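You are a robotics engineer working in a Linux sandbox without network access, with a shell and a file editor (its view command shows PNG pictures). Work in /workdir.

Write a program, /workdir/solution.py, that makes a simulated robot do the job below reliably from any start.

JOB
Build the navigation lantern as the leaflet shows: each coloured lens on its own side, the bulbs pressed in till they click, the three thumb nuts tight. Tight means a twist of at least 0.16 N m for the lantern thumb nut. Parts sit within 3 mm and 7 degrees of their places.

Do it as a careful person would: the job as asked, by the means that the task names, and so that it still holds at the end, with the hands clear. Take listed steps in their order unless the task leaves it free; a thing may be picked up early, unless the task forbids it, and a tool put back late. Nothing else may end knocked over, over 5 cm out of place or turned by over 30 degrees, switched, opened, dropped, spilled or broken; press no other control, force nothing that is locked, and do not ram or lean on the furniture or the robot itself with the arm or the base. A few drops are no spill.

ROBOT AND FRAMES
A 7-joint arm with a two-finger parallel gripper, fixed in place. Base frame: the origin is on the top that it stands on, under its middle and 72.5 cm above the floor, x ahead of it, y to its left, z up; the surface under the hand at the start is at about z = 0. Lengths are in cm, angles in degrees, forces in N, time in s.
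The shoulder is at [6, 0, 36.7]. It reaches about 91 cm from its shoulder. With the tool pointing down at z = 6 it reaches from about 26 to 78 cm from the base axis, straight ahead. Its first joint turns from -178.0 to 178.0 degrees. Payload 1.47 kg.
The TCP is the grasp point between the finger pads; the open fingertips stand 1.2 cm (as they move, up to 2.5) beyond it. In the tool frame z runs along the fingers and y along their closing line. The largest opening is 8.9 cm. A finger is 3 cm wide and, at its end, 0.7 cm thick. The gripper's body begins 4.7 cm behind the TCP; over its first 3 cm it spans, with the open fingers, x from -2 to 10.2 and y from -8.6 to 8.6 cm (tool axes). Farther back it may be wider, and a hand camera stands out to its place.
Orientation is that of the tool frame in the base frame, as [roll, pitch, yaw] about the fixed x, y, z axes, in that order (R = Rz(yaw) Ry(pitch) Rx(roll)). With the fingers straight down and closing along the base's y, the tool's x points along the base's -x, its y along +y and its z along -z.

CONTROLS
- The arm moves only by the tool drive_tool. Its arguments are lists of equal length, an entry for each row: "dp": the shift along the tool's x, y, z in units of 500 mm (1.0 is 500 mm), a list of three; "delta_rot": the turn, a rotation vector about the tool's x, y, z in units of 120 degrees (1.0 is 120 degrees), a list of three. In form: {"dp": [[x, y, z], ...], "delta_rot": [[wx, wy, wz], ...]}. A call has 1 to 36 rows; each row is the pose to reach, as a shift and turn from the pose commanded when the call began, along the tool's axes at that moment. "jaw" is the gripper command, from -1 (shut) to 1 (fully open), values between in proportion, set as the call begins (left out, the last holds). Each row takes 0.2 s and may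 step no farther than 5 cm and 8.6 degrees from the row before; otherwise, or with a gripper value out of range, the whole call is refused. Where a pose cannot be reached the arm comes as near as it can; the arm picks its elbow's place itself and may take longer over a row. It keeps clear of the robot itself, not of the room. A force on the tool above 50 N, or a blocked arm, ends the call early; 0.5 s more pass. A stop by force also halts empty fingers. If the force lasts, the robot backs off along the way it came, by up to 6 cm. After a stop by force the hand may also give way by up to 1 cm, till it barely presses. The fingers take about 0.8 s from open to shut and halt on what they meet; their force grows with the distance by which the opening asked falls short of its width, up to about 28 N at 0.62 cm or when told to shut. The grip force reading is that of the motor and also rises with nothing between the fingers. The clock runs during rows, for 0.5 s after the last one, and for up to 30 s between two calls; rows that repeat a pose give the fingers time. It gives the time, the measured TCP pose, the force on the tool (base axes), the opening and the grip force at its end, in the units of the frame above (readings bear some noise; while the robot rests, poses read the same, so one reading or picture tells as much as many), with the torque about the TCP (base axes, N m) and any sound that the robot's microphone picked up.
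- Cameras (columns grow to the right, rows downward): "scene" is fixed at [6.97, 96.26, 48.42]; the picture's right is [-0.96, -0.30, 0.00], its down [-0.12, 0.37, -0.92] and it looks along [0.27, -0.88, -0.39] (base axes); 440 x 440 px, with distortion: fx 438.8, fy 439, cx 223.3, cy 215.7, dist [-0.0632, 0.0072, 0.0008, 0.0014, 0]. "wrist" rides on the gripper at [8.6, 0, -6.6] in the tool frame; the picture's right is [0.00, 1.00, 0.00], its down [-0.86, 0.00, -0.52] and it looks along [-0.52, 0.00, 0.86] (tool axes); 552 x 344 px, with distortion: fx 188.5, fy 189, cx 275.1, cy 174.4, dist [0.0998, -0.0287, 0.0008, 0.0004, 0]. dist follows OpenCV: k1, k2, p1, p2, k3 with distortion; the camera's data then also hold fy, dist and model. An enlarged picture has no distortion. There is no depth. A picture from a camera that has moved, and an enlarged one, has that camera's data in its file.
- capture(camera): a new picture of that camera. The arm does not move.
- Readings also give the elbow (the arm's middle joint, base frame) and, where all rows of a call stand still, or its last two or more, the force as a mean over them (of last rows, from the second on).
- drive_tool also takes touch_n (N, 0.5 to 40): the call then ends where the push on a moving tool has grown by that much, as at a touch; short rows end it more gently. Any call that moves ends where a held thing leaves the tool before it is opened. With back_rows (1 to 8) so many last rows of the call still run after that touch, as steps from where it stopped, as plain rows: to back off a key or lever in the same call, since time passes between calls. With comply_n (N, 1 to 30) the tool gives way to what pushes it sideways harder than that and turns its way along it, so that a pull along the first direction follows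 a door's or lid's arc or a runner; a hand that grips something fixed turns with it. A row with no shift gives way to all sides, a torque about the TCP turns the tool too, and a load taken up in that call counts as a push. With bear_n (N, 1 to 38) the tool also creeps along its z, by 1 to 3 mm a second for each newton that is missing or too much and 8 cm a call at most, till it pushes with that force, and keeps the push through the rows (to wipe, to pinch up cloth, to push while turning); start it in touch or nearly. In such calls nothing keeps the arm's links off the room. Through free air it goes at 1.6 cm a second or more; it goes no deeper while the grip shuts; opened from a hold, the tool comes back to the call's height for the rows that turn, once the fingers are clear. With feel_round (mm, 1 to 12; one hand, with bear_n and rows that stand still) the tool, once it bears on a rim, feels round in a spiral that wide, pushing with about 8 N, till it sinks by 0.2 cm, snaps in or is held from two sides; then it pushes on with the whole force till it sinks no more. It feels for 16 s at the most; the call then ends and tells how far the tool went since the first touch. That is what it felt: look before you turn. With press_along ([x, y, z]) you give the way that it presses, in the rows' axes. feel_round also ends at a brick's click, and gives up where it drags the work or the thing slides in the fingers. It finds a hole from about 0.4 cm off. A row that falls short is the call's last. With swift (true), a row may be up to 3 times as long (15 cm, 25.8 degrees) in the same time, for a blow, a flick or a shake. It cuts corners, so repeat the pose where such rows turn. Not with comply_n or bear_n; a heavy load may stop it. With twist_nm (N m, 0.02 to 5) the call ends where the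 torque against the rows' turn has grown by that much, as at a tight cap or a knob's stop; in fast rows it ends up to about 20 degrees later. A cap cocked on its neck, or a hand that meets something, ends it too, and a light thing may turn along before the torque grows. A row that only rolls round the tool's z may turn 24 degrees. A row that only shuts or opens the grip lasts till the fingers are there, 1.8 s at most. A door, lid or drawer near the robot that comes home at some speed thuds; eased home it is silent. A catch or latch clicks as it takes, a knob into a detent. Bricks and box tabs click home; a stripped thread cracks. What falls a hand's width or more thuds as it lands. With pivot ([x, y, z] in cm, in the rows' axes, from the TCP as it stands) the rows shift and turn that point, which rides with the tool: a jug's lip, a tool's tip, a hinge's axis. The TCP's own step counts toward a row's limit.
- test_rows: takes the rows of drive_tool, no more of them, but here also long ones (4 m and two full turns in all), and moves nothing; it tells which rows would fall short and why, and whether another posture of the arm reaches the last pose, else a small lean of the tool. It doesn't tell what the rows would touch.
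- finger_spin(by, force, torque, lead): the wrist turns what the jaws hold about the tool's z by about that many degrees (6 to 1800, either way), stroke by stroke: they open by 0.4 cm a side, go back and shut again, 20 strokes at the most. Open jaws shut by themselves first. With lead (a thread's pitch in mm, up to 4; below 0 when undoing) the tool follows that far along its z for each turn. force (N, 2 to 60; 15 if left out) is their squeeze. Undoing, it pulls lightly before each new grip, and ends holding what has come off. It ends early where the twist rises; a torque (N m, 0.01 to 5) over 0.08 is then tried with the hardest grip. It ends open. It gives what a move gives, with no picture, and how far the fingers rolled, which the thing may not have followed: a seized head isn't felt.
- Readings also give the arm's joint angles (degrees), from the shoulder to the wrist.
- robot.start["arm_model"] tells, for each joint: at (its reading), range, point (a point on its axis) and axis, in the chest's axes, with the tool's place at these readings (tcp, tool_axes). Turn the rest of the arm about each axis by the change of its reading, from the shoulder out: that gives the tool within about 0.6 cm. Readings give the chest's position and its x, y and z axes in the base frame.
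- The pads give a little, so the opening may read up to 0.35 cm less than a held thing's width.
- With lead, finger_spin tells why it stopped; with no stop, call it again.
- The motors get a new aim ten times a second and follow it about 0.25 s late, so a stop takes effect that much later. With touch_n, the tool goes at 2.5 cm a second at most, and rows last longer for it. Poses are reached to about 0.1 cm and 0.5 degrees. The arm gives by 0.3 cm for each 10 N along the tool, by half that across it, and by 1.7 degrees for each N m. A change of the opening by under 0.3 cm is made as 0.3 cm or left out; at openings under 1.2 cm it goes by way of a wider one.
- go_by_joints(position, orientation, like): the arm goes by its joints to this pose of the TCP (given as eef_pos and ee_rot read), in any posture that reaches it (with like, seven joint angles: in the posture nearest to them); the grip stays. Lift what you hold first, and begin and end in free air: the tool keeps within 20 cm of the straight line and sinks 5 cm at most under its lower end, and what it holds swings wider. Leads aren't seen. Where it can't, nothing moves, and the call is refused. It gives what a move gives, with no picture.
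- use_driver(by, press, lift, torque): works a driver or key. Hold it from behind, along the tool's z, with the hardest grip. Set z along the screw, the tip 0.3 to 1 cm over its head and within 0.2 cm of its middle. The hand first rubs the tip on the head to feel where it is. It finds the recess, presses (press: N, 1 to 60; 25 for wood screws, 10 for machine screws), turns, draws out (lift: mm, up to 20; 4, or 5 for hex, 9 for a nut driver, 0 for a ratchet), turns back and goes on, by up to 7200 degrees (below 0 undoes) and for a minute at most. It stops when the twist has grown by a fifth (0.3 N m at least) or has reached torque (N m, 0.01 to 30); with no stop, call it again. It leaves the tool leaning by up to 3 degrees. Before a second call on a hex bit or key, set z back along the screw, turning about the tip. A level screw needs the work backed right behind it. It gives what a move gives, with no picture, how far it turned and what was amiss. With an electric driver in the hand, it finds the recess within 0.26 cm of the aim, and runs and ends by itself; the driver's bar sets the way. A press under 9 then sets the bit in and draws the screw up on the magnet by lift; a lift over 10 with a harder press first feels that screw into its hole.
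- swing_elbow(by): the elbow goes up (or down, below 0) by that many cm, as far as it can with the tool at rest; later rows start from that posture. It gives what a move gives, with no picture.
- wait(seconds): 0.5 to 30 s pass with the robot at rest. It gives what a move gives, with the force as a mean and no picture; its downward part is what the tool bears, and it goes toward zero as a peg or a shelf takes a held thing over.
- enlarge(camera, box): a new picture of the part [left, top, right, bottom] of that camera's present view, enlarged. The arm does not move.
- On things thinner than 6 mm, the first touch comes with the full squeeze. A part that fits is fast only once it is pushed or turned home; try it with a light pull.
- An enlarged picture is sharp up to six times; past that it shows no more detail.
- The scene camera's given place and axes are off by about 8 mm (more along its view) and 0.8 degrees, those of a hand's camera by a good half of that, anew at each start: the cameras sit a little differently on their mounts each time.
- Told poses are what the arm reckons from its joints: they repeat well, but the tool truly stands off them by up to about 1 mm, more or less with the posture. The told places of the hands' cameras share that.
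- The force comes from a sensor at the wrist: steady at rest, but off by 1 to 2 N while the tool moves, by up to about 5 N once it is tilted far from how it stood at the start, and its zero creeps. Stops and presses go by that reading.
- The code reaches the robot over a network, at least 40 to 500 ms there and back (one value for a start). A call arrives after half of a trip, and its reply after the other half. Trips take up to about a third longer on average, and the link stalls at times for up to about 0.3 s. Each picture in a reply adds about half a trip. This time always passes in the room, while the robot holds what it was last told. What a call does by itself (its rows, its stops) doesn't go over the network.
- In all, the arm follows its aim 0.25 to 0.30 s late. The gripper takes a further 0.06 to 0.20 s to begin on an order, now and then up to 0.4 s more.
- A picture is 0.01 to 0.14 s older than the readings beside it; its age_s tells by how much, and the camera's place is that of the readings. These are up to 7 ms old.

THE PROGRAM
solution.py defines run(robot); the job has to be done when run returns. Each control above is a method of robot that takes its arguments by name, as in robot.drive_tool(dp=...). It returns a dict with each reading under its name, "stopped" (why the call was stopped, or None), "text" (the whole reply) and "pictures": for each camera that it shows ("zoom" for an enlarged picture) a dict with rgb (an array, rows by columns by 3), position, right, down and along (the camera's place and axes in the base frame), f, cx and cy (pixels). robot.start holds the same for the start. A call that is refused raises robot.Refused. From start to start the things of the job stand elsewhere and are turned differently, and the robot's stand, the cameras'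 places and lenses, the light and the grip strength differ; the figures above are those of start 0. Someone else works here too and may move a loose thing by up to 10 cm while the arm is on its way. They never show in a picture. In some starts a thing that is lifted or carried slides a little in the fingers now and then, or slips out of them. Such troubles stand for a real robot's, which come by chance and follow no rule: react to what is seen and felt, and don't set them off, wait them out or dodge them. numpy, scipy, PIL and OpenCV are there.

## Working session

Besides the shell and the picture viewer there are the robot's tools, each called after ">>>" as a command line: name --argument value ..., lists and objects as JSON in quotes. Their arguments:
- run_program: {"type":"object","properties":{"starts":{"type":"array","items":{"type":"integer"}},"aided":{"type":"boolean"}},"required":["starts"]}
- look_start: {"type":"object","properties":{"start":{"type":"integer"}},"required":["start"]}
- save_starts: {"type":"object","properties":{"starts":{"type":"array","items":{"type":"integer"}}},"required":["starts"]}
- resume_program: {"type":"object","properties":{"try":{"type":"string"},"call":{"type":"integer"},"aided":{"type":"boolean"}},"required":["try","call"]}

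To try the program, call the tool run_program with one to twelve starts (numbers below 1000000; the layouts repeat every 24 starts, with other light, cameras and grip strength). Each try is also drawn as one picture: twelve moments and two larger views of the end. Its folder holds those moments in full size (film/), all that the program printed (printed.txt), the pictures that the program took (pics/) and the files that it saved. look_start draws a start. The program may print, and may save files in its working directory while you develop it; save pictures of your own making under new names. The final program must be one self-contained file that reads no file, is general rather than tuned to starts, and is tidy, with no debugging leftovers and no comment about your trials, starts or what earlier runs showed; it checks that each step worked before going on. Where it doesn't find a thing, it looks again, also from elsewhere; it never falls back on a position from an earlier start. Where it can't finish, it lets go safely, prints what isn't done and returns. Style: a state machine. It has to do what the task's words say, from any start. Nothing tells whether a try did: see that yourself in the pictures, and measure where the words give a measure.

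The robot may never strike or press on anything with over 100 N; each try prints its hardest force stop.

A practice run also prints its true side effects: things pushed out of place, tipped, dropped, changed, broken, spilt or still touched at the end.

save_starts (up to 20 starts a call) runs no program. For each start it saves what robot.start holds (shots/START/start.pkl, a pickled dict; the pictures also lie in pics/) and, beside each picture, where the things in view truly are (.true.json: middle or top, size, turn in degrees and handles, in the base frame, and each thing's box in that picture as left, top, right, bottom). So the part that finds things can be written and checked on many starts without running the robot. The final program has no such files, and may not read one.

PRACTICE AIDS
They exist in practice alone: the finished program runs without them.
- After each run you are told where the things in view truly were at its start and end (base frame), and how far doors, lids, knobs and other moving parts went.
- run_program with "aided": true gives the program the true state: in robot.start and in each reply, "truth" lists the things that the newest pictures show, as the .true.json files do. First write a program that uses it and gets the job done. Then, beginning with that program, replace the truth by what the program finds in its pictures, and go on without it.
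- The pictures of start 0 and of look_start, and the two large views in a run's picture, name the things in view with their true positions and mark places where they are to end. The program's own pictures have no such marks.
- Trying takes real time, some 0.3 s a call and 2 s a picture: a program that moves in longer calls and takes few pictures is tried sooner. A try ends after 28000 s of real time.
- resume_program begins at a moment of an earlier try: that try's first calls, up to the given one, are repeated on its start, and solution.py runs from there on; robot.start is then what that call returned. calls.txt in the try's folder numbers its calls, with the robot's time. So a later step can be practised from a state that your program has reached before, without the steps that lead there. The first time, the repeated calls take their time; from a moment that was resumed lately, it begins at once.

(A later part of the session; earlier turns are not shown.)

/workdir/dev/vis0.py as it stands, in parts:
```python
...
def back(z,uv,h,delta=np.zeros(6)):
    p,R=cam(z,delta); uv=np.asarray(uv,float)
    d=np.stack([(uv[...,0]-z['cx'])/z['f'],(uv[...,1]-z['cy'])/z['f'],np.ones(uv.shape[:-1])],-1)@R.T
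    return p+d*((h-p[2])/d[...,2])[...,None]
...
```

```bash
cd /workdir; cat dev/vis0.py dev/ba0.py dev/sheet.py tl.py; cat solution.py | tail -80
```

```text
import sys; sys.path.insert(0,'/workdir/dev')
from mot import *
from scipy.optimize import least_squares
from scipy import ndimage as ndi
def cam(z,delta=np.zeros(6)):
    R=np.column_stack([z['right'],z['down'],z['along']]); u,_,vt=np.linalg.svd(R); R=u@vt
    return np.array(z['position'])+R@delta[:3], R@Rot.from_rotvec(delta[3:],degrees=True).as_matrix()
def proj(z,P,delta=np.zeros(6)):
    p,R=cam(z,delta); q=(np.asarray(P)-p)@R
    return np.stack([z['cx']+z['f']*q[...,0]/q[...,2], z['cy']+z['f']*q[...,1]/q[...,2]],-1)
def back(z,uv,h,delta=np.zeros(6)):
    p,R=cam(z,delta); uv=np.asarray(uv,float)
    d=np.stack([(uv[...,0]-z['cx'])/z['f'],(uv[...,1]-z['cy'])/z['f'],np.ones(uv.shape[:-1])],-1)@R.T
    return p+d*((h-p[2])/d[...,2])[...,None]
def ortho(z,c,h,half,S,delta=np.zeros(6),yaw=0):
    a=np.arange(-half*S,half*S+1)/S
    U,V=np.meshgrid(a,a)
    P=np.stack([U,-V,0*U],-1)@rz(yaw).T+[c[0],c[1],h]
    uv=proj(z,P,delta).astype('f4')
    return cv2.remap(z['rgb'],uv[...,0],uv[...,1],cv2.INTER_CUBIC)
import sys; sys.path.insert(0,'/workdir/dev')
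from vis0 import *
D=pickle.load(open('/workdir/runs/009_start0/views.pkl','rb'))
D=[d for d in D]
def ringc(z,c0,h=5.0,search=1.2):
    S=40
    o=ortho(z,c0,h,2.6,S).astype('f4').min(2)
    a=np.arange(-1.4*S,1.4*S+1)/S; rr=np.hypot(*np.meshgrid(a,a))
    t=np.clip((0.18-abs(rr-.94))*S+.5,0,1).astype('f4')
    m=cv2.matchTemplate(o,t,cv2.TM_CCOEFF_NORMED); _,s,_,l=cv2.minMaxLoc(m)
    c=np.array([c0[0]+(l[0]-(m.shape[1]-1)/2)/S,c0[1]-(l[1]-(m.shape[0]-1)/2)/S])
    g=z['rgb'].astype('f4').mean(2)
    for it in range(2):
        th=np.linspace(0,2*np.pi,60,endpoint=False); r=np.arange(0.5,1.4,0.01)
        P=np.stack([c[0]+np.outer(np.cos(th),r),c[1]+np.outer(np.sin(th),r),np.full((60,len(r)),h)],-1)
        uv=proj(z,P).astype('f4'); pr=cv2.remap(g,uv[...,0],uv[...,1],cv2.INTER_CUBIC)
        d=ndi.gaussian_filter1d(pr,2.0,axis=1,order=1)
        def pk(d):
            i=np.clip(d.argmax(1),1,d.shape[1]-2); k=np.arange(len(d)); a,b,cc=d[k,i-1],d[k,i],d[k,i+1]
            return r[i]+0.01*0.5*(a-cc)/(a-2*b+cc-1e-9)
        ri,ro=pk(d),pk(-d)
        f=lambda x: np.r_[ri-x[2]-x[0]*np.cos(th)-x[1]*np.sin(th), ro-x[3]-x[0]*np.cos(th)-x[1]*np.sin(th)]
        q=least_squares(f,[0,0,.75,1.12],loss='cauchy',f_scale=0.01); c=c+q.x[:2]
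    return proj(z,[c[0],c[1],h]),s,q.x[2:],np.median(abs(q.fun))
C=np.array([32.0,7.0]); obs=[]
for i,(z,*_) in enumerate(D):
    for k,a in enumerate([56.25-2,180-2,-56.25-2]):
        c0=C+2.6*np.array([np.cos(np.radians(a)),np.sin(np.radians(a))])
        uv,s,r,e=ringc(z,c0)
        if s>0.7 and e<0.015: obs.append((i,k,uv,r))
print(len(obs),np.median([o[3] for o in obs],0))
def res(x,obs):
    P=x[6:].reshape(3,3)
    return np.concatenate([(proj(D[i][0],P[k],x[:6])-uv)*25/D[i][0]['f']*10 for i,k,uv,_ in obs]+[x[:3]*0.001,x[3:6]*0.001])
for sel in (range(18),range(9),[0,1,3,4,6],[1,3,4,5,6,7]):
    ob=[o for o in obs if o[0] in sel]
    q=least_squares(res,np.r_[np.zeros(6),np.tile([32,7,5],3)],args=(ob,))
    print(q.x[:6].round(3),q.x[6:].round(3),'rms mm',q.fun.std())
    if len(sel)==18:
        r=q.fun[:-6].reshape(-1,2)
        for i in sel:
            m=[j for j,o in enumerate(ob) if o[0]==i]
            if m: print(i,len(m),r[m].mean(0).round(2),r[m].std(0).round(2),D[i][3])
        P=q.x[6:].reshape(3,3); print(np.linalg.norm(P-np.roll(P,1,0),axis=1))
import cv2,numpy as np,sys,glob
# sheet.py cols files...
n=int(sys.argv[1]); fs=sys.argv[2:]
ims=[]
for f in fs:
    i=cv2.imread(f); i=cv2.resize(i,(552,347)) if i.shape[1]!=i.shape[0] else cv2.copyMakeBorder(cv2.resize(i,(347,347)),0,0,0,205,0)
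    cv2.putText(i,'/'.join(f.split('/')[-1:]),(4,14),0,.5,(255,0,255)); ims.append(i)
while len(ims)%n: ims.append(ims[0]*0)
cv2.imwrite('/workdir/pics/v.png',np.vstack([np.hstack(ims[i:i+n]) for i in range(0,len(ims),n)]))
import json,sys,pickle
for s in sys.argv[1:]:
    d=json.load(open(f'shots/{s}/pics/000_scene.true.json'))
    d2=json.load(open(f'shots/{s}/pics/000_wrist.true.json'))
    st=pickle.load(open(f'shots/{s}/start.pkl','rb'))
    print('== start',s,st['eef_pos'],st['ee_rot'],st['pictures']['scene']['position'], len(d['things']),len(d2['things']))
    for t in d['things']:
        print('  ',t['name'].ljust(22),t['centre'],t['size'],t['yaw'],t['tilt'],t['foot_top_z'],{k:v for k,v in t.items() if k not in('name','centre','size','yaw','tilt','foot_top_z','box')} or '')
        return q, np.linalg.norm(err, axis=1)
    def natural(self, p, R, swing=0):
        p = np.atleast_2d(p); R = R.reshape(-1, 3, 3)
        d = p - 20 * R[:, :, 2] - self.points[0]
        q = np.tile([0., -20, swing, 120, 0, 80, 0], (len(p), 1))
        q[:, 0] = np.degrees(np.arctan2(d[:, 1], d[:, 0]))
        r = np.clip((np.hypot(d[:, 0], d[:, 1]) - 20) / 50, 0, 1)
        q[:, 1] = -10 + 70 * r ** 2; q[:, 3] = 170 - 110 * r
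        q[:, 5] = 180 - q[:, 1] - q[:, 3]
        turn = self.forward(q)[1].transpose(0, 2, 1) @ R
        q[:, 6] = np.degrees(np.arctan2(turn[:, 1, 0] - turn[:, 0, 1], turn[:, 0, 0] + turn[:, 1, 1]))
        q, err = self.solve(p, R, q, np.array([1, 1, 0, 1, 1, 1, 1.]))
        return (q + 180) % 360 - 180 + np.array([0,0,0,360,0,0,0])*(((q + 180) % 360 - 180) < -90), err

import time
class X:
    def __init__(s,robot):
        s.r=robot; s.ch=Chain(robot.start); s.take(robot.start); s.n=0
    def take(s,r):
        s.last=r; s.p=np.array(r['eef_pos']); s.R=rpy(r['ee_rot']); s.q=np.array(r['joint angles']); return r
    def call(s,name,tag='',**k):
        t=time.time(); c=s.last['clock']; r=s.take(getattr(s.r,name)(**k))
        ex=[l for l in r['text'].split('\n') if l.split(':')[0] not in ('clock','eef_pos','ee_rot','ft_force','wrist_torque','opening','gripper_force','joint angles','elbow','chest position','chest axes',"joints allow a turn about the tool's z of")]
        if tag or ex: print(tag,r['eef_pos'],r['ee_rot'],'F',r['ft_force'],'T',r['wrist_torque'],'op',r['opening'],r['gripper_force'],'%.1fs/%.1fr'%(r['clock']-c,time.time()-t),ex)
        return r
    def go(s,p,R=None,step=4.5,hold=0,tag='',**k):
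        R=s.R if R is None else R
        dp,dr=Arm.rows(s,p,R,step)
        return s.call('drive_tool',tag,dp=dp+dp[-1:]*hold,delta_rot=dr+dr[-1:]*hold,**k)
    def jaw(s,w,tag='jaw',rows=1):
        return s.call('drive_tool',tag,dp=[[0,0,0]]*rows,delta_rot=[[0,0,0]]*rows,jaw=float(np.clip(w/8.88*2-1,-1,1)))
    def jgo(s,p,R,tag=''):
        q,e=s.ch.natural(np.array(p,float),R)
        return s.call('go_by_joints',tag,position=list(map(float,p)),orientation=list(Rot.from_matrix(R).as_euler('xyz',degrees=True)),like=list(q[0]))
    def fine(s,p,R,n=3,tag=''):
        for i in range(n):
            s.go(p,R); e=s.p-p; w=Rot.from_matrix(s.R@R.T).as_rotvec(degrees=True)
            if tag: print('   ',tag,(e*10).round(1),w.round(2))
            if np.hypot(*e[:2])<0.02 and abs(w).max()<0.2: break
    def best(s,p,hs):
        Rs=np.array([rz(h)@DOWN for h in hs]); q,e=s.ch.natural(np.tile(p,(len(hs),1)).astype(float),Rs)
        return Rs[np.argmin(abs(q[:,6]))]
    def pic(s,name,box=(175,150,375,275)):
        t=time.time(); z=s.r.enlarge(camera='wrist',box=list(box))['pictures']['zoom']; 
        pickle.dump((z,s.p,s.R),open(name+'.pkl','wb')); return z
    def truth(s,*names):
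        r=s.r.wait(seconds=.5)
        for t in r.get('truth',[]):
            if any(n in t['name'] for n in names): print('      TRUTH',t['name'],t['centre'],t['yaw'],t['tilt'],t['foot_top_z'])
def run(robot):
    print('t0',time.strftime('%X'))
    x=X(robot); x.go(x.p*[1,1,0]+[0,0,38])
    st=robot.start['eef_pos']
    if st[1]>30:
        R=rz(150)@DOWN; p=np.array([32,-10,26.]); x.jgo(p,R)
        def rel(d,tag,rows=1,hold=0,**k):
            nonlocal p
            dp=[list(R.T@np.array(d)*(i+1)/rows/50) for i in range(rows)]; dp+=dp[-1:]*hold
            x.call('drive_tool',dp=dp,delta_rot=[[0,0,0]]*len(dp),**k); p=p+d
            print(tag,((x.p-p)*10).round(1),Rot.from_matrix(x.R@R.T).as_rotvec(degrees=True).round(2),x.q)
        rel([0,0,0],'hold')
        for i in range(8): rel([0,0,-.4],'down')
        for i in range(3): rel([0,0,-1],'slow',5)
        for i in range(8): rel([.03,0,0],'x')
        for i in range(8): rel([0,.03,0],'y')
        for i in range(6): rel([0,-.03,-.2],'yz')
        rel([0,0,0],'hold',5)
    else:
        for z,h,lean in ((22,0,0),(22,90,0),(14,0,0),(14,90,0),(14,0,-25),(22,0,-25)) if st[1]>20 else ((30,0,0),(14,-90,0),(14,160,25),(14,0,15)):
            for r in (27,25,23.5,22,20.5,19,17,15,13):
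                a=-90 
                p=np.array([6,-r,z]); R=rz(a+180+h)@DOWN@ry(lean)
                q,e=x.ch.natural(p.astype(float),R)
                if q[0,3]>183: print('  q4',r); break
                try:
                    if r==27: x.jgo([6,-35,30],R)
                    x.jgo(p,R); print(z,h,lean,r,q[0].round(),x.q.round())
                    if abs(x.q-q[0]).max()>20: break
                except robot.Refused as e: print(z,h,lean,r,q[0].round(),e); break
    print('t1',time.strftime('%X'))
```

View /workdir/start0/pics/000_scene.png

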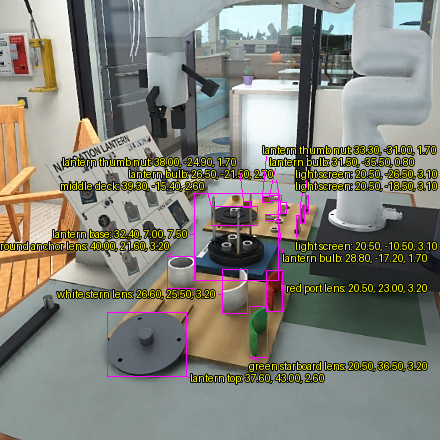

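```bash
cd /workdir; python3 tl.py 0 1 2 3; ls runs/007_start0 runs/011_start20 runs/012_start0; cat runs/012_start0/printed.txt | head -60
```

```text
== start 0 [45.72, 11.48, 31.32] [-180.0, 0.1, 180.0] [ 6.97 96.26 48.42] 16 16
   lantern base           [32.4, 7.0, 7.5] [16.0, 17.0, 15.0] 88.0 0 [0.0, 15.0] 
   red port lens          [20.5, 23.0, 3.2] [8.2, 2.1, 4.5] -90.0 0 [0.9, 5.4] 
   light screen           [20.5, -10.5, 3.1] [3.7, 0.3, 4.3] -90.0 0 [0.9, 5.2] 
   white stern lens       [26.6, 25.5, 3.2] [9.6, 2.9, 4.5] 85.0 0 [0.9, 5.4] 
   light screen           [20.5, -18.5, 3.1] [3.7, 0.3, 4.3] -90.0 0 [0.9, 5.2] 
   green starboard lens   [20.5, 36.5, 3.2] [8.2, 2.1, 4.5] -90.0 0 [0.9, 5.4] 
   light screen           [20.5, -26.5, 3.1] [3.7, 0.3, 4.3] -90.0 0 [0.9, 5.2] 
   middle deck            [39.3, -15.4, 2.6] [13.2, 13.0, 1.9] -90.0 0 [1.6, 3.5] 
   round anchor lens      [40.0, 21.6, 3.2] [5.6, 5.6, 4.5] 105.0 0 [0.9, 5.4] 
   lantern top            [37.6, 43.0, 2.6] [13.2, 13.0, 2.5] 38.0 12 [-0.5, 5.8] 
   lantern bulb           [31.8, -4.1, 0.8] [1.6, 1.6, 3.6] 63.0 90 [-0.3, 1.9] 
   lantern bulb           [28.8, -17.2, 1.7] [1.6, 1.6, 3.6] -39.0 90 [0.9, 2.5] 
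   lantern bulb           [26.5, -21.5, 2.7] [1.6, 1.6, 3.6] -90.0 0 [0.9, 4.5] 
   lantern bulb           [31.5, -35.5, 0.8] [1.6, 1.6, 3.6] 12.0 90 [0.0, 1.6] 
   lantern thumb nut      [38.0, -24.9, 1.7] [2.4, 2.4, 1.5] 97.0 0 [0.9, 2.4] 
   lantern thumb nut      [33.3, -31.0, 1.7] [2.4, 2.4, 1.5] -25.0 0 [0.9, 2.4] 
== start 1 [3.31, -37.59, 30.0] [-180.0, 0.0, -180.0] [ -11.75 -146.96   40.15] 16 16
   lantern base           [38.9, -24.3, 7.5] [16.0, 17.0, 15.0] 97.0 0 [0.0, 15.0] 
   red port lens          [19.0, -6.8, 3.2] [8.2, 2.1, 4.5] -89.0 0 [0.9, 5.4] 
   light screen           [20.5, -40.5, 3.1] [3.7, 0.3, 4.3] -90.0 0 [0.9, 5.2] 
   white stern lens       [23.2, 3.4, 3.2] [9.6, 2.9, 4.5] -94.0 0 [0.9, 5.4] 
   light screen           [20.5, -48.5, 3.1] [3.7, 0.3, 4.3] -90.0 0 [0.9, 5.2] 
   green starboard lens   [18.7, 6.7, 3.2] [8.2, 2.1, 4.5] -89.0 0 [0.9, 5.4] 
   light screen           [20.5, -56.5, 3.1] [3.7, 0.3, 4.3] -90.0 0 [0.9, 5.2] 
   middle deck            [35.8, -41.5, 2.6] [13.2, 13.0, 1.9] 0.0 0 [1.6, 3.5] 
   round anchor lens      [40.5, -9.4, 3.2] [5.6, 5.6, 4.5] 43.0 0 [0.9, 5.4] 
   lantern top            [37.8, 11.1, 2.9] [13.2, 13.0, 2.5] 67.0 0 [1.6, 4.1] 
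   lantern bulb           [46.7, -39.1, 1.3] [1.6, 1.6, 3.6] 28.0 70 [-0.2, 2.8] 
   lantern bulb           [37.0, -50.9, 1.7] [1.6, 1.6, 3.6] 49.0 90 [0.7, 2.6] 
   lantern bulb           [42.6, -64.9, 0.8] [1.6, 1.6, 3.6] -84.0 90 [-0.3, 1.9] 
   lantern bulb           [30.8, -66.7, 0.8] [1.6, 1.6, 3.6] -1.0 90 [0.0, 1.6] 
   lantern thumb nut      [38.7, -55.4, 1.7] [2.4, 2.4, 1.5] -154.0 0 [0.9, 2.4] 
   lantern thumb nut      [40.0, -61.3, 1.7] [2.4, 2.4, 1.5] 166.0 0 [0.9, 2.4] 
== start 2 [41.86, 33.19, 33.57] [180.0, 0.0, 180.0] [-18.14 -69.96  46.34] 16 16
   lantern base           [30.6, 7.0, 7.5] [16.0, 17.0, 15.0] -88.0 0 [0.0, 15.0] 
   light screen           [20.5, -10.5, 3.1] [3.7, 0.3, 4.3] -90.0 0 [0.9, 5.2] 
   white stern lens       [29.2, 32.5, 3.2] [9.6, 2.9, 4.5] 50.0 0 [0.9, 5.4] 
   light screen           [20.5, -18.5, 3.1] [3.7, 0.3, 4.3] -90.0 0 [0.9, 5.2] 
   light screen           [20.5, -26.5, 3.1] [3.7, 0.3, 4.3] -90.0 0 [0.9, 5.2] 
   middle deck            [37.1, -14.9, 2.6] [13.2, 13.0, 1.9] -179.0 0 [1.6, 3.5] 
   round anchor lens      [41.2, 22.1, 3.2] [5.6, 5.6, 4.5] -152.0 0 [0.9, 5.4] 
   lantern top            [46.3, 40.8, 2.2] [13.2, 13.0, 2.5] 32.0 8 [-0.4, 4.8] 
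   lantern bulb           [37.9, -25.3, 1.7] [1.6, 1.6, 3.6] 160.0 90 [0.9, 2.5] 
   lantern bulb           [45.0, -26.2, 1.7] [1.6, 1.6, 3.6] 23.0 90 [0.9, 2.5] 
   lantern bulb           [26.5, -21.5, 2.7] [1.6, 1.6, 3.6] -90.0 0 [0.9, 4.5] 
   lantern bulb           [31.8, -30.1, 1.7] [1.6, 1.6, 3.6] 148.0 90 [0.9, 2.5] 
   lantern thumb nut      [32.5, -24.5, 1.7] [2.4, 2.4, 1.5] -90.0 0 [0.9, 2.4] 
   lantern thumb nut      [40.6, -31.4, 1.7] [2.4, 2.4, 1.5] 103.0 0 [0.9, 2.4] 
   lantern thumb nut      [39.7, -5.0, 1.0] [2.4, 2.4, 1.5] -122.0 32 [-0.5, 2.5] 
   lens board             [31.5, 31.3, 0.8] [26.0, 28.0, 1.6] -96.0 0 [0.0, 1.6] 
== start 3 [33.95, -17.51, 25.88] [-179.9, 0.0, -179.9] [ -3.25 134.12  41.16] 16 16
   lantern base           [31.2, 5.3, 7.5] [16.0, 17.0, 15.0] -11.0 0 [0.0, 15.0] 
   red port lens          [20.5, 23.0, 3.2] [8.2, 2.1, 4.5] -90.0 0 [0.9, 5.4] 
   light screen           [20.5, -10.5, 3.1] [3.7, 0.3, 4.3] -90.0 0 [0.9, 5.2] 
   white stern lens       [30.0, 30.9, 3.2] [9.6, 2.9, 4.5] 81.0 0 [0.9, 5.4] 
   light screen           [20.5, -18.5, 3.1] [3.7, 0.3, 4.3] -90.0 0 [0.9, 5.2] 
   green starboard lens   [20.5, 36.5, 3.2] [8.2, 2.1, 4.5] -90.0 0 [0.9, 5.4] 
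   light screen           [20.5, -26.5, 3.1] [3.7, 0.3, 4.3] -90.0 0 [0.9, 5.2] 
   middle deck            [38.3, -13.2, 2.6] [13.2, 13.0, 1.9] -90.0 0 [1.6, 3.5] 
   round anchor lens      [38.9, 23.8, 3.2] [5.6, 5.6, 4.5] -141.0 0 [0.9, 5.4] 
   lantern top            [43.4, 43.2, 2.4] [13.2, 13.0, 2.5] -114.0 10 [-0.2, 5.0] 
   lantern bulb           [40.9, -24.7, 1.7] [1.6, 1.6, 3.6] -24.0 90 [0.7, 2.6] 
   lantern bulb           [35.1, -33.4, 1.2] [1.6, 1.6, 3.6] -125.0 72 [-0.1, 2.6] 
   lantern bulb           [26.5, -21.5, 2.7] [1.6, 1.6, 3.6] -90.0 0 [0.9, 4.5] 
   lantern bulb           [31.8, -34.6, 0.8] [1.6, 1.6, 3.6] 19.0 90 [0.0, 1.6] 
   lantern thumb nut      [32.5, -24.5, 1.7] [2.4, 2.4, 1.5] -90.0 0 [0.9, 2.4] 
   lantern thumb nut      [39.9, -29.7, 1.7] [2.4, 2.4, 1.5] 13.0 0 [0.9, 2.4] 
runs/007_start0:
base_obl.pkl
base_obl.png
base_top.pkl
base_top.png
calls.txt
film
film.png
lens_top.pkl
lens_top.png
parts_top.pkl
parts_top.png
pics
printed.txt
solution.py

runs/011_start20:
calls.txt
film
film.png
pics
printed.txt
solution.py
views.pkl

runs/012_start0:
b0.pkl
b1.pkl
b2.pkl
b3.pkl
b4.pkl
calls.txt
film
film.png
pics
printed.txt
solution.py
j [26.43, -21.65, 24.99] [-179.9, -0.1, -90.2] F [-0.1, 0.1, 0.0] T [-0.01, -0.01, 0.0] op 8.89 0.1 4.3s/2.9r []
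jaw [26.45, -21.65, 25.0] [-179.9, -0.1, -90.1] F [-0.1, 0.2, 0.0] T [-0.01, -0.02, -0.01] op 2.99 0.1 1.6s/1.4r ['mean force: [-0.14, 0.07, 0.03]']
    fine [-0.7  1.2 -0.2] [ 0.3  0.3 -0.1]
    fine [ 1.  -0.7 -0.1] [-0.3 -0.   0.4]
    fine [-0.7  0.3 -0.1] [-0.1 -0.5 -0.1]
    fine [-0.2 -0.2  0.1] [ 0.2  0.2 -0.1]
    fine [-0.2 -0.2  0.1] [ 0.2  0.2 -0.1]
    fine [1.  0.  0.1] [-0.3  0.  -0.1]
down [26.43, -21.56, 5.69] [-179.8, 0.2, -90.1] F [0.1, -0.1, 0.3] T [0.02, 0.01, 0.01] op 2.99 0.0 1.1s/0.7r []
jaw [26.4, -21.54, 5.69] [-179.8, 0.1, -90.1] F [0.0, -0.1, 0.0] T [0.02, -0.01, 0.0] op 1.61 27.2 1.2s/1.6r ['mean force: [0.02, -0.08, 0.12]']
up [26.49, -21.58, 23.03] [-180.0, 0.0, -89.6] F [0.1, -0.1, -0.2] T [0.01, 0.0, -0.01] op 1.61 28.0 1.5s/1.9r []
    fine [-1.3 -0.4  0.3] [-0.21 -0.29 -0.05]
    fine [ 1.1 -0.1  0. ] [ 0.11  0.3  -0.15]
    fine [-0.3 -0.  -0.5] [-0.21 -0.3   0.35]
    fine [ 0.2 -0.1  0.4] [ 0.11  0.3  -0.15]
    fine [-0.3 -0.3  0.2] [ 0.3  -0.11 -0.15]
    fine [ 0.2  0.6 -0.8] [-0.4   0.21  0.35]
touch [29.48, 6.96, 9.29] [-179.8, 0.4, 88.8] F [0.2, 0.0, -0.2] T [0.04, -0.02, 0.0] op 1.61 28.0 1.3s/1.6r ["stopped in row 4: the force on the tool changed by as much as was asked; the commanded pose now lies on the row's line, as far along as the tool got"]
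wait [29.49, 6.97, 9.29] [-179.8, 0.4, 88.8] F [0.1, -0.2, -0.3] T [0.04, 0.01, -0.01] op 1.61 27.5 1.1s/1.3r ['mean force: [0.04, -0.19, -0.12]']
press [29.59, 7.02, 8.18] [179.8, -0.3, 88.4] F [-2.3, 1.1, 14.0] T [0.04, 0.09, 0.0] op 1.61 27.7 2.8s/3.9r ['heard: snap']
wait [29.59, 7.02, 8.18] [179.8, -0.3, 88.3] F [-2.5, 0.2, 13.2] T [-0.04, 0.1, 0.0] op 1.61 28.3 1.0s/1.4r ['mean force: [-2.2, -0.08, 13.72]']
jaw [29.57, 7.02, 8.17] [179.8, -0.2, 88.4] F [-0.2, 0.0, -0.1] T [0.01, -0.02, 0.0] op 2.55 0.1 1.5s/1.5r ['mean force: [-0.02, 0.11, 0.07]']
      TRUTH lantern base [32.4, 6.9, 7.5] 88.0 0 [0.0, 15.0]
      TRUTH lantern bulb [31.8, -4.1, 0.8] 63.0 90 [-0.3, 1.9]
      TRUTH lantern bulb [28.9, -17.4, 1.7] -67.0 90 [0.7, 2.7]
      TRUTH lantern bulb [29.6, 7.0, 5.2] 88.0 0 [3.4, 7.0]
      TRUTH lantern bulb [31.5, -35.5, 0.8] 12.0 90 [0.0, 1.6]
up [29.42, 6.88, 21.63] [179.6, -0.3, 88.4] F [-0.1, -0.6, 0.7] T [0.1, -0.03, 0.01] op 2.55 0.0 2.5s/1.0r []
Traceback (most recent call last):
  File "solution.py", line 150, in run
    x.jgo([p[0],p[1],22],R); x.jaw(1.6); x.fine(p+[0,0,3],R); x.pic('s0'); x.go(p,R,tag='down'); x.jaw(0); x.pic('s1'); x.go([p[0],p[1],24],R,tag='up'); x.pic('s2')
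    ~~~~~^^^^^^^^^^^^^^^^^^
  File "solution.py", line 118, in jgo
    return s.call('go_by_joints',tag,position=list(map(float,p)),orientation=list(Rot.from_matrix(R).as_euler('xyz',degrees=True)),like=list(q[0]))
           ~~~~~~^^^^^^^^^^^^^^^^^^^^^^^^^^^^^^^^^^^^^^^^^^^^^^^^^^^^^^^^^^^^^^^^^^^^^^^^^^^^^^^^^^^^^^^^^^^^^^^^^^^^^^^^^^^^^^^^^^^^^^^^^^^^^^^^^^
  File "solution.py", line 106, in call
    t=time.time(); c=s.last['clock']; r=s.take(getattr(s.r,name)(**k))
                                               ~~~~~~~~~~~~~~~~~^^^^^
Refused: it found no way there; nothing moved
```

View /workdir/runs/007_start0/parts_top.png

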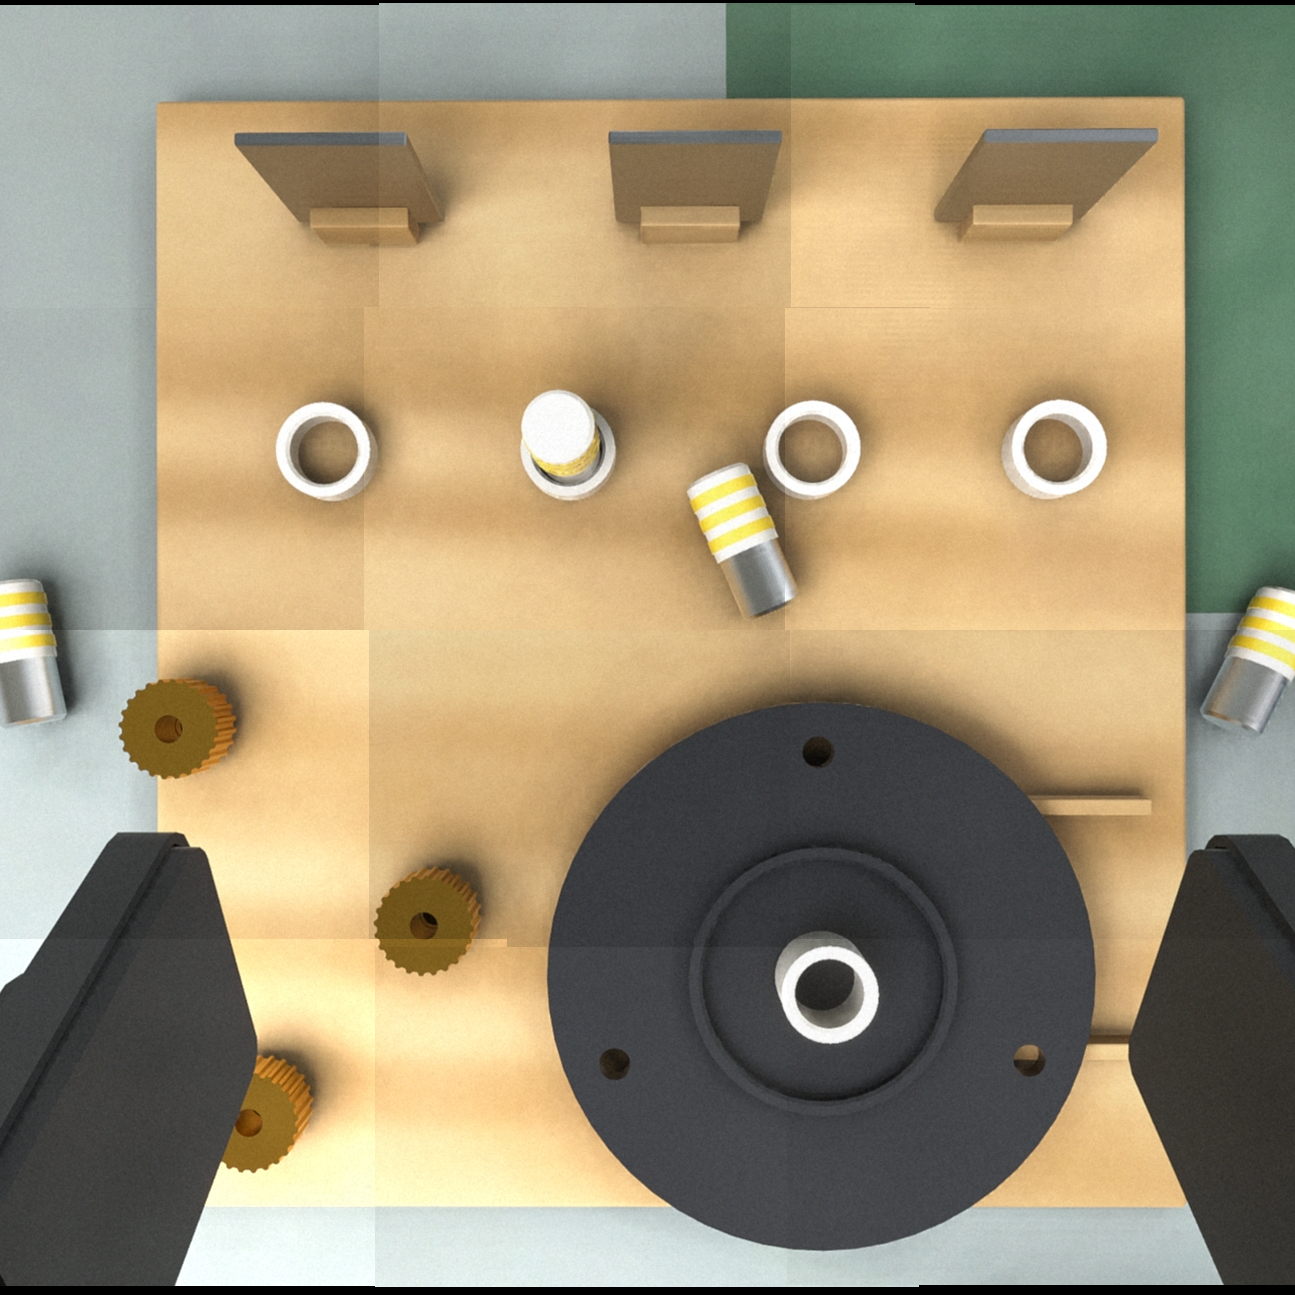

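View /workdir/runs/007_start0/lens_top.png

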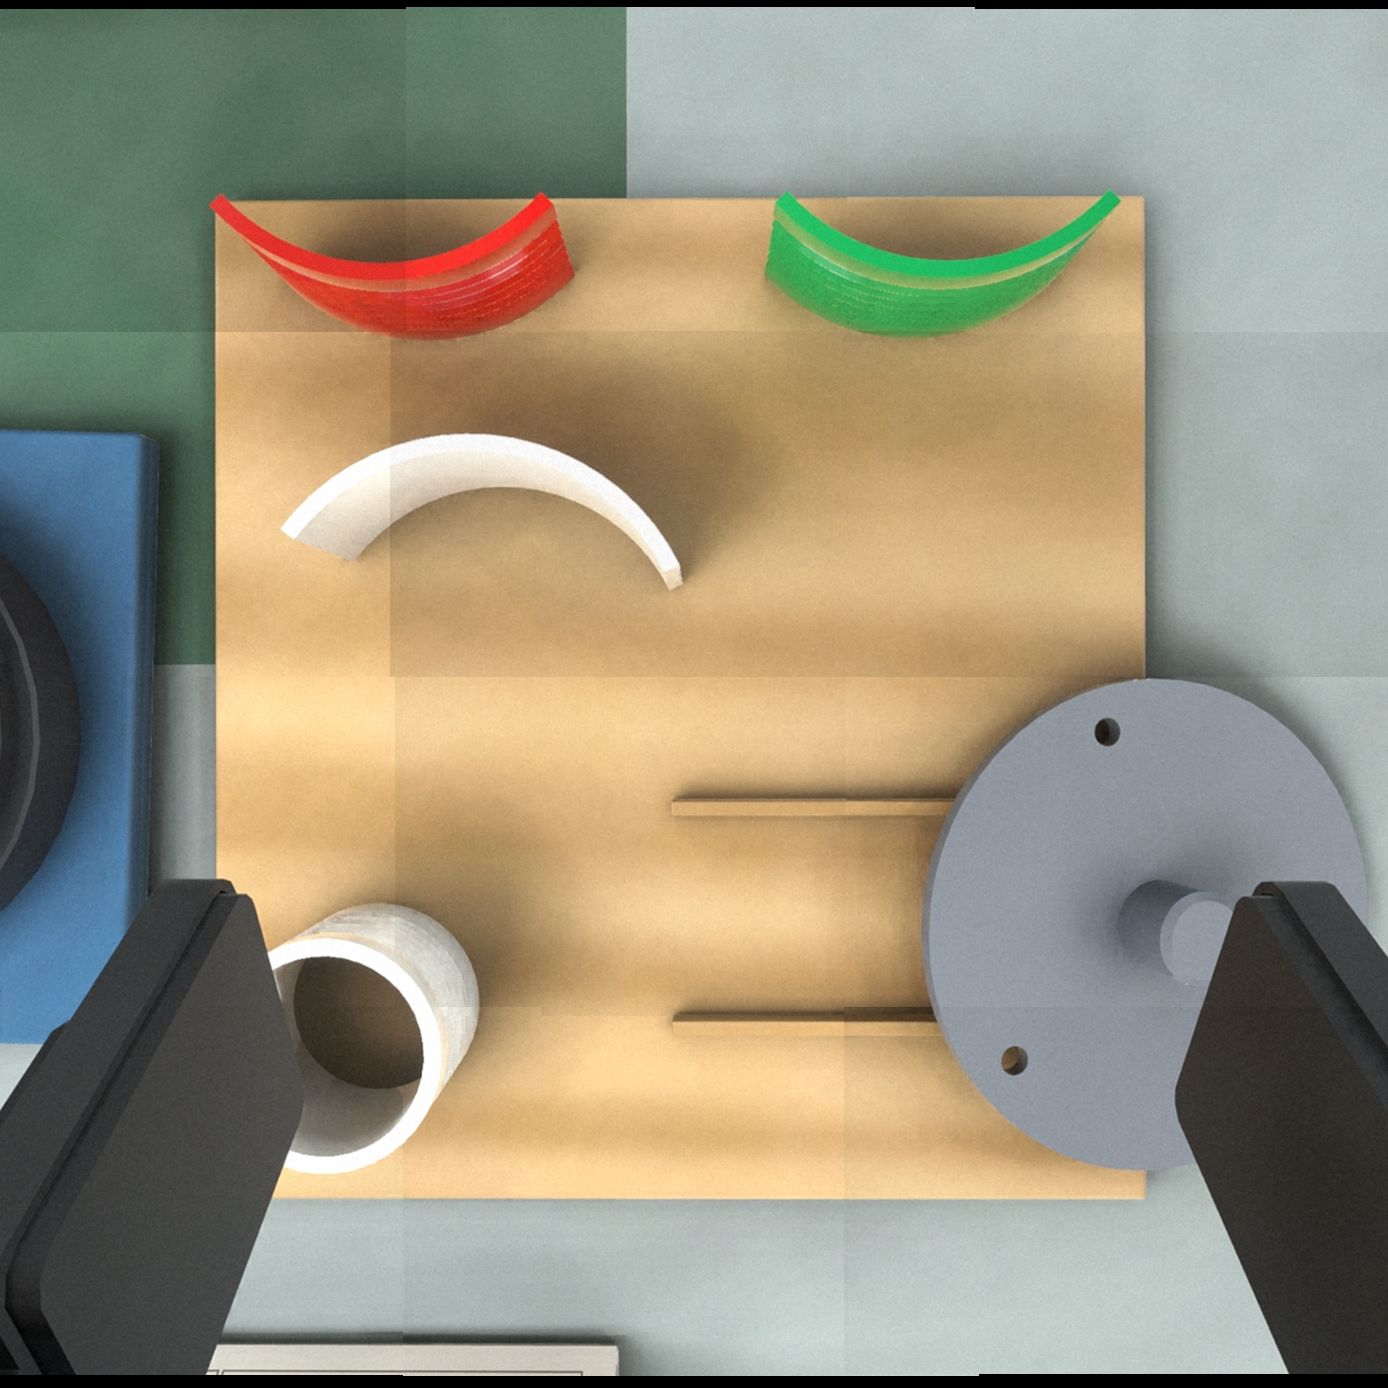

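View /workdir/runs/007_start0/base_obl.png

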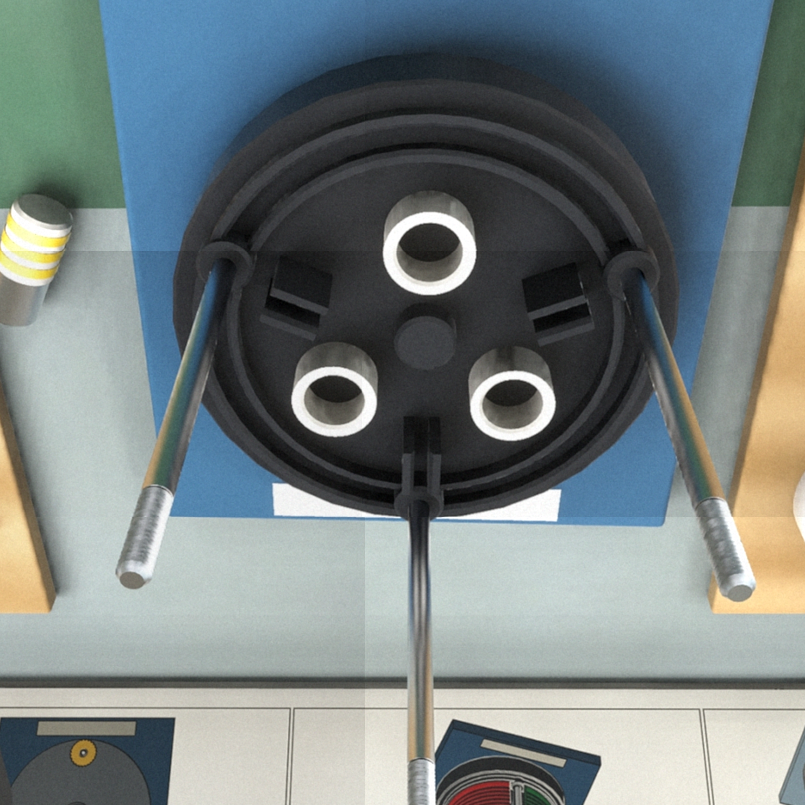

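```bash
cd /workdir; cat runs/012_start0/solution.py | sed -n 125,190p
```

```text
        Rs=np.array([rz(h)@DOWN for h in hs]); q,e=s.ch.natural(np.tile(p,(len(hs),1)).astype(float),Rs)
        return Rs[np.argmin(abs(q[:,6]))]
    def pic(s,name,box=(175,150,375,275)):
        t=time.time(); z=s.r.enlarge(camera='wrist',box=list(box))['pictures']['zoom']; 
        pickle.dump((z,s.p,s.R),open(name+'.pkl','wb')); return z
    def truth(s,*names):
        r=s.r.wait(seconds=.5)
        for t in r.get('truth',[]):
            if any(n in t['name'] for n in names): print('      TRUTH',t['name'],t['centre'],t['yaw'],t['tilt'],t['foot_top_z'])
C=np.array([32.337,6.837]); YAW=-1.55
def at(r,a,z): return np.array([C[0]+r*np.cos(np.radians(a+YAW)),C[1]+r*np.sin(np.radians(a+YAW)),z])
def run(robot):
    x=X(robot); x.go([40,11,36]); 
    p=np.array([26.44,-21.6,12]); R=rz(90)@DOWN
    x.jgo([26.44,-21.6,25],R,'j'); x.jaw(3.0); x.fine(p,R,6,'fine')
    x.pic('b0')
    x.go([p[0],p[1],5.7],R,tag='down'); x.jaw(0); x.pic('b1'); x.go([p[0],p[1],23],R,tag='up'); x.pic('b2')
    # bottom of bulb is 4.8 under the TCP
    t=at(2.843,180,9.7); R=x.best(t,[90+YAW,-90+YAW]); x.jgo([t[0],t[1],23],R); x.fine(t,R,6,'fine'); x.pic('b3')
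    x.go(t-[0,0,2.5],R,step=0.3,touch_n=3,tag='touch'); x.call('wait','wait',seconds=.5)
    x.go(x.p-[0,0,1.5],R,step=0.15,touch_n=25,tag='press'); x.call('wait','wait',seconds=.5); x.pic('b4')
    x.jaw(2.6); x.truth('bulb','base'); x.go([t[0],t[1],22],R,tag='up')
    # screen
    p=np.array([20.44,-10.6+.7,6.7]); R=rz(-90)@DOWN
    p=np.array([20.44,-18.6+.7,6.7]); R=rz(90)@DOWN
    x.jgo([p[0],p[1],22],R); x.jaw(1.6); x.fine(p+[0,0,3],R); x.pic('s0'); x.go(p,R,tag='down'); x.jaw(0); x.pic('s1'); x.go([p[0],p[1],24],R,tag='up'); x.pic('s2')
    t=at(2.82-.7,112.5,11.0); R=rz(112.5+180+YAW)@DOWN; x.jgo([t[0],t[1],24],R,'j'); x.fine(t,R,4,'fine'); x.pic('s3')
    x.go(t-[0,0,2.8],R,step=0.3,touch_n=3,tag='touch'); x.jaw(1.0);  x.truth('screen','base'); x.go([t[0],t[1],22],R,tag='up')
    # red lens
    p=np.array([20.5+1.05-.2-.06,22.87,6.8]); R=rz(-90)@DOWN
    x.jgo([p[0],p[1],22],R,'j'); x.jaw(2); x.fine(p+[0,0,3],R); x.pic('l0'); x.go(p,R,tag='down'); x.jaw(0); x.pic('l1',(135,130,415,305)); x.go([p[0],p[1],24],R,tag='up'); x.pic('l2',(135,130,415,305))
    t=at(5.37,56.25,10.4); R=rz(56.25-90+YAW)@DOWN; x.jgo([t[0],t[1],24],R,'j'); x.fine(t,R,4,'fine'); x.pic('l3',(135,130,415,305))
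    x.go(t-[0,0,2.0],R,step=0.3,touch_n=3,tag='touch'); x.jaw(1.2);  x.truth('red','base'); x.go([t[0],t[1],25],R,tag='up')
    p,R=campose([32.3,6.8,5],27,120,80); x.jgo(p,R); x.pic('end',(185,118,365,230))
```

```bash
cd /workdir; cat > /tmp/m.py <<'E'
import sys; sys.path.insert(0,'dev')
from vis0 import *
d=np.array([-0.421,0.523,0.055,0.147,-0.28,-0.169])
z=pickle.load(open('runs/007_start0/parts_top.pkl','rb'))
H=back(z,[[818,751],[614,1064],[1029,1061]],2.0,d); print(H, np.linalg.norm(H-np.roll(H,1,0),axis=1))
c=back(z,[830,994],3.5,d); print(c, np.degrees(np.arctan2(*(H-c)[:,1::-1].T)), np.linalg.norm((H-c)[:,:2],axis=1))
print(back(z,[[169,728],[424,925],[248,1122]],2.4,d))
print(back(z,[[320,139],[695,137],[1071,134]],5.2,d))
z=pickle.load(open('runs/007_start0/lens_top.pkl','rb'))
print(back(z,[[217,203],[549,202],[384,271],[783,200],[1113,199],[948,268],[286,522],[676,571],[490,441],[325,1055]],5.4,d))
for h in (1,2,3,4): print(h,back(z,[[1107,731],[1014,1060],[1208,942],[1147,925]],h,d).round(2).tolist())
E
python3 /tmp/m.py; cat shots/0/pics/000_scene.true.json | head -c 1500; python3 - <<'E'
import pickle
s=pickle.load(open('/workdir/shots/0/start.pkl','rb')); print(s['arm_model']); print(s.keys())
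E
```

```text
[[ 33.88594567 -15.46849965   2.        ]
 [ 41.59190945 -20.47552605   2.        ]
 [ 41.48828382 -10.2861708    2.        ]] [ 9.20065638  9.18978733 10.18988217]
[ 39.38553173 -15.4093732    3.5       ] [-179.38403265  -66.46622674   67.68493653] [5.49990389 5.52575852 5.53793908]
[[ 33.31268379 -31.2793856    2.4       ]
 [ 38.08297493 -25.07416777   2.4       ]
 [ 42.87464433 -29.34653092   2.4       ]]
[[ 20.30727509 -26.76929888   5.2       ]
 [ 20.27613744 -18.62386758   5.2       ]
 [ 20.22349332 -10.48614913   5.2       ]]
[[19.45462348 18.75065459  5.4       ]
 [19.4475888  26.80607108  5.4       ]
 [21.11047009 22.80650517  5.4       ]
 [19.41133408 32.46750233  5.4       ]
 [19.40428796 40.42896459  5.4       ]
 [21.06241726 36.45214942  5.4       ]
 [27.1895611  20.42932465  5.4       ]
 [28.37982416 29.88342435  5.4       ]
 [25.2309903  25.37834619  5.4       ]
 [40.10670529 21.38023423  5.4       ]]
1 [[32.39, 41.91, 1.0], [41.65, 39.3, 1.0], [38.32, 44.75, 1.0], [37.85, 43.04, 1.0]]
2 [[32.36, 41.54, 2.0], [41.32, 39.02, 2.0], [38.1, 44.29, 2.0], [37.64, 42.63, 2.0]]
3 [[32.32, 41.17, 3.0], [40.99, 38.73, 3.0], [37.87, 43.83, 3.0], [37.43, 42.23, 3.0]]
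4 [[32.29, 40.81, 4.0], [40.66, 38.45, 4.0], [37.65, 43.37, 4.0], [37.22, 41.82, 4.0]]
{"time_s": 0.0, "things": [{"name": "lantern base", "centre": [32.4, 7.0, 7.5], "size": [16.0, 17.0, 15.0], "yaw": 88.0, "tilt": 0, "foot_top_z": [0.0, 15.0], "box": [194, 193, 278, 280]}, {"name": "red port lens", "centre": [20.5, 23.0, 3.2], "size": [8.2, 2.1, 4.5], "yaw": -90.0, "tilt": 0, "foot_top_z": [0.9, 5.4], "box": [266, 270, 282, 311]}, {"name": "light screen", "centre": [20.5, -10.5, 3.1], "size": [3.7, 0.3, 4.3], "yaw": -90.0, "tilt": 0, "foot_top_z": [0.9, 5.2], "box": [296, 215, 299, 235]}, {"name": "white stern lens", "centre": [26.6, 25.5, 3.2], "size": [9.6, 2.9, 4.5], "yaw": 85.0, "tilt": 0, "foot_top_z": [0.9, 5.4], "box": [222, 269, 247, 313]}, {"name": "light screen", "centre": [20.5, -18.5, 3.1], "size": [3.7, 0.3, 4.3], "yaw": -90.0, "tilt": 0, "foot_top_z": [0.9, 5.2], "box": [300, 205, 304, 223]}, {"name": "green starboard lens", "centre": [20.5, 36.5, 3.2], "size": [8.2, 2.1, 4.5], "yaw": -90.0, "tilt": 0, "foot_top_z": [0.9, 5.4], "box": [249, 306, 267, 357]}, {"name": "light screen", "centre": [20.5, -26.5, 3.1], "size": [3.7, 0.3, 4.3], "yaw": -90.0, "tilt": 0, "foot_top_z": [0.9, 5.2], "box": [305, 195, 308, 213]}, {"name": "middle deck", "centre": [39.3, -15.4, 2.6], "size": [13.2, 13.0, 1.9], "yaw": -90.0, "tilt": 0, "foot_top_z": [1.6, 3.5], "box": [211, 206, 257, 225]}, {"name": "round anchor lens", "centre": [40.0, 21.6, 3.2], "size": [5.6, 5.6, 4.5], "yaw": 105.0, "tilt": 0, "foot_top_z": [0.9, 5.4], "box": [167, 256, 195, 288]}, {"name": {'at': [94.75, -32.86, -68.79, 128.0, -32.94, 68.72, -137.25], 'range': [[-175.0, 175.0], [-116.0, 118.0], [-175.0, 175.0], [-3.0, 181.0], [-175.0, 175.0], [-95.0, 178.0], [-175.0, 175.0]], 'point': [[6.0, 0.0, 0.0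], [6.0, 0.0, 0.0], [7.32, -15.84, 24.62], [12.06, -13.85, 25.65], [40.1, 6.32, 19.3], [40.1, 6.32, 19.3], [45.69, 11.48, 9.6]], 'axis': [[0.0, 0.0, 1.0], [-0.9966, -0.0829, 0.0], [0.045, -0.5407, 0.84], [-0.4254, 0.7504, 0.5058], [0.6846, 0.6324, -0.3624], [-0.6789, 0.7343, -0.0011], [0.0012, -0.0004, -1.0]], 'slides': [False, False, False, False, False, False, False], 'tcp': [45.71, 11.47, -5.38], 'tool_axes': [[-1.0, -0.0001, -0.0012], [-0.0001, 1.0, -0.0004], [0.0012, -0.0004, -1.0]]}
dict_keys(['stopped', 'text', 'clock', 'eef_pos', 'ee_rot', 'ft_force', 'wrist_torque', 'opening', 'gripper_force', 'joint angles', 'elbow', 'chest position', 'chest axes', 'pictures', 'arm_model'])
```

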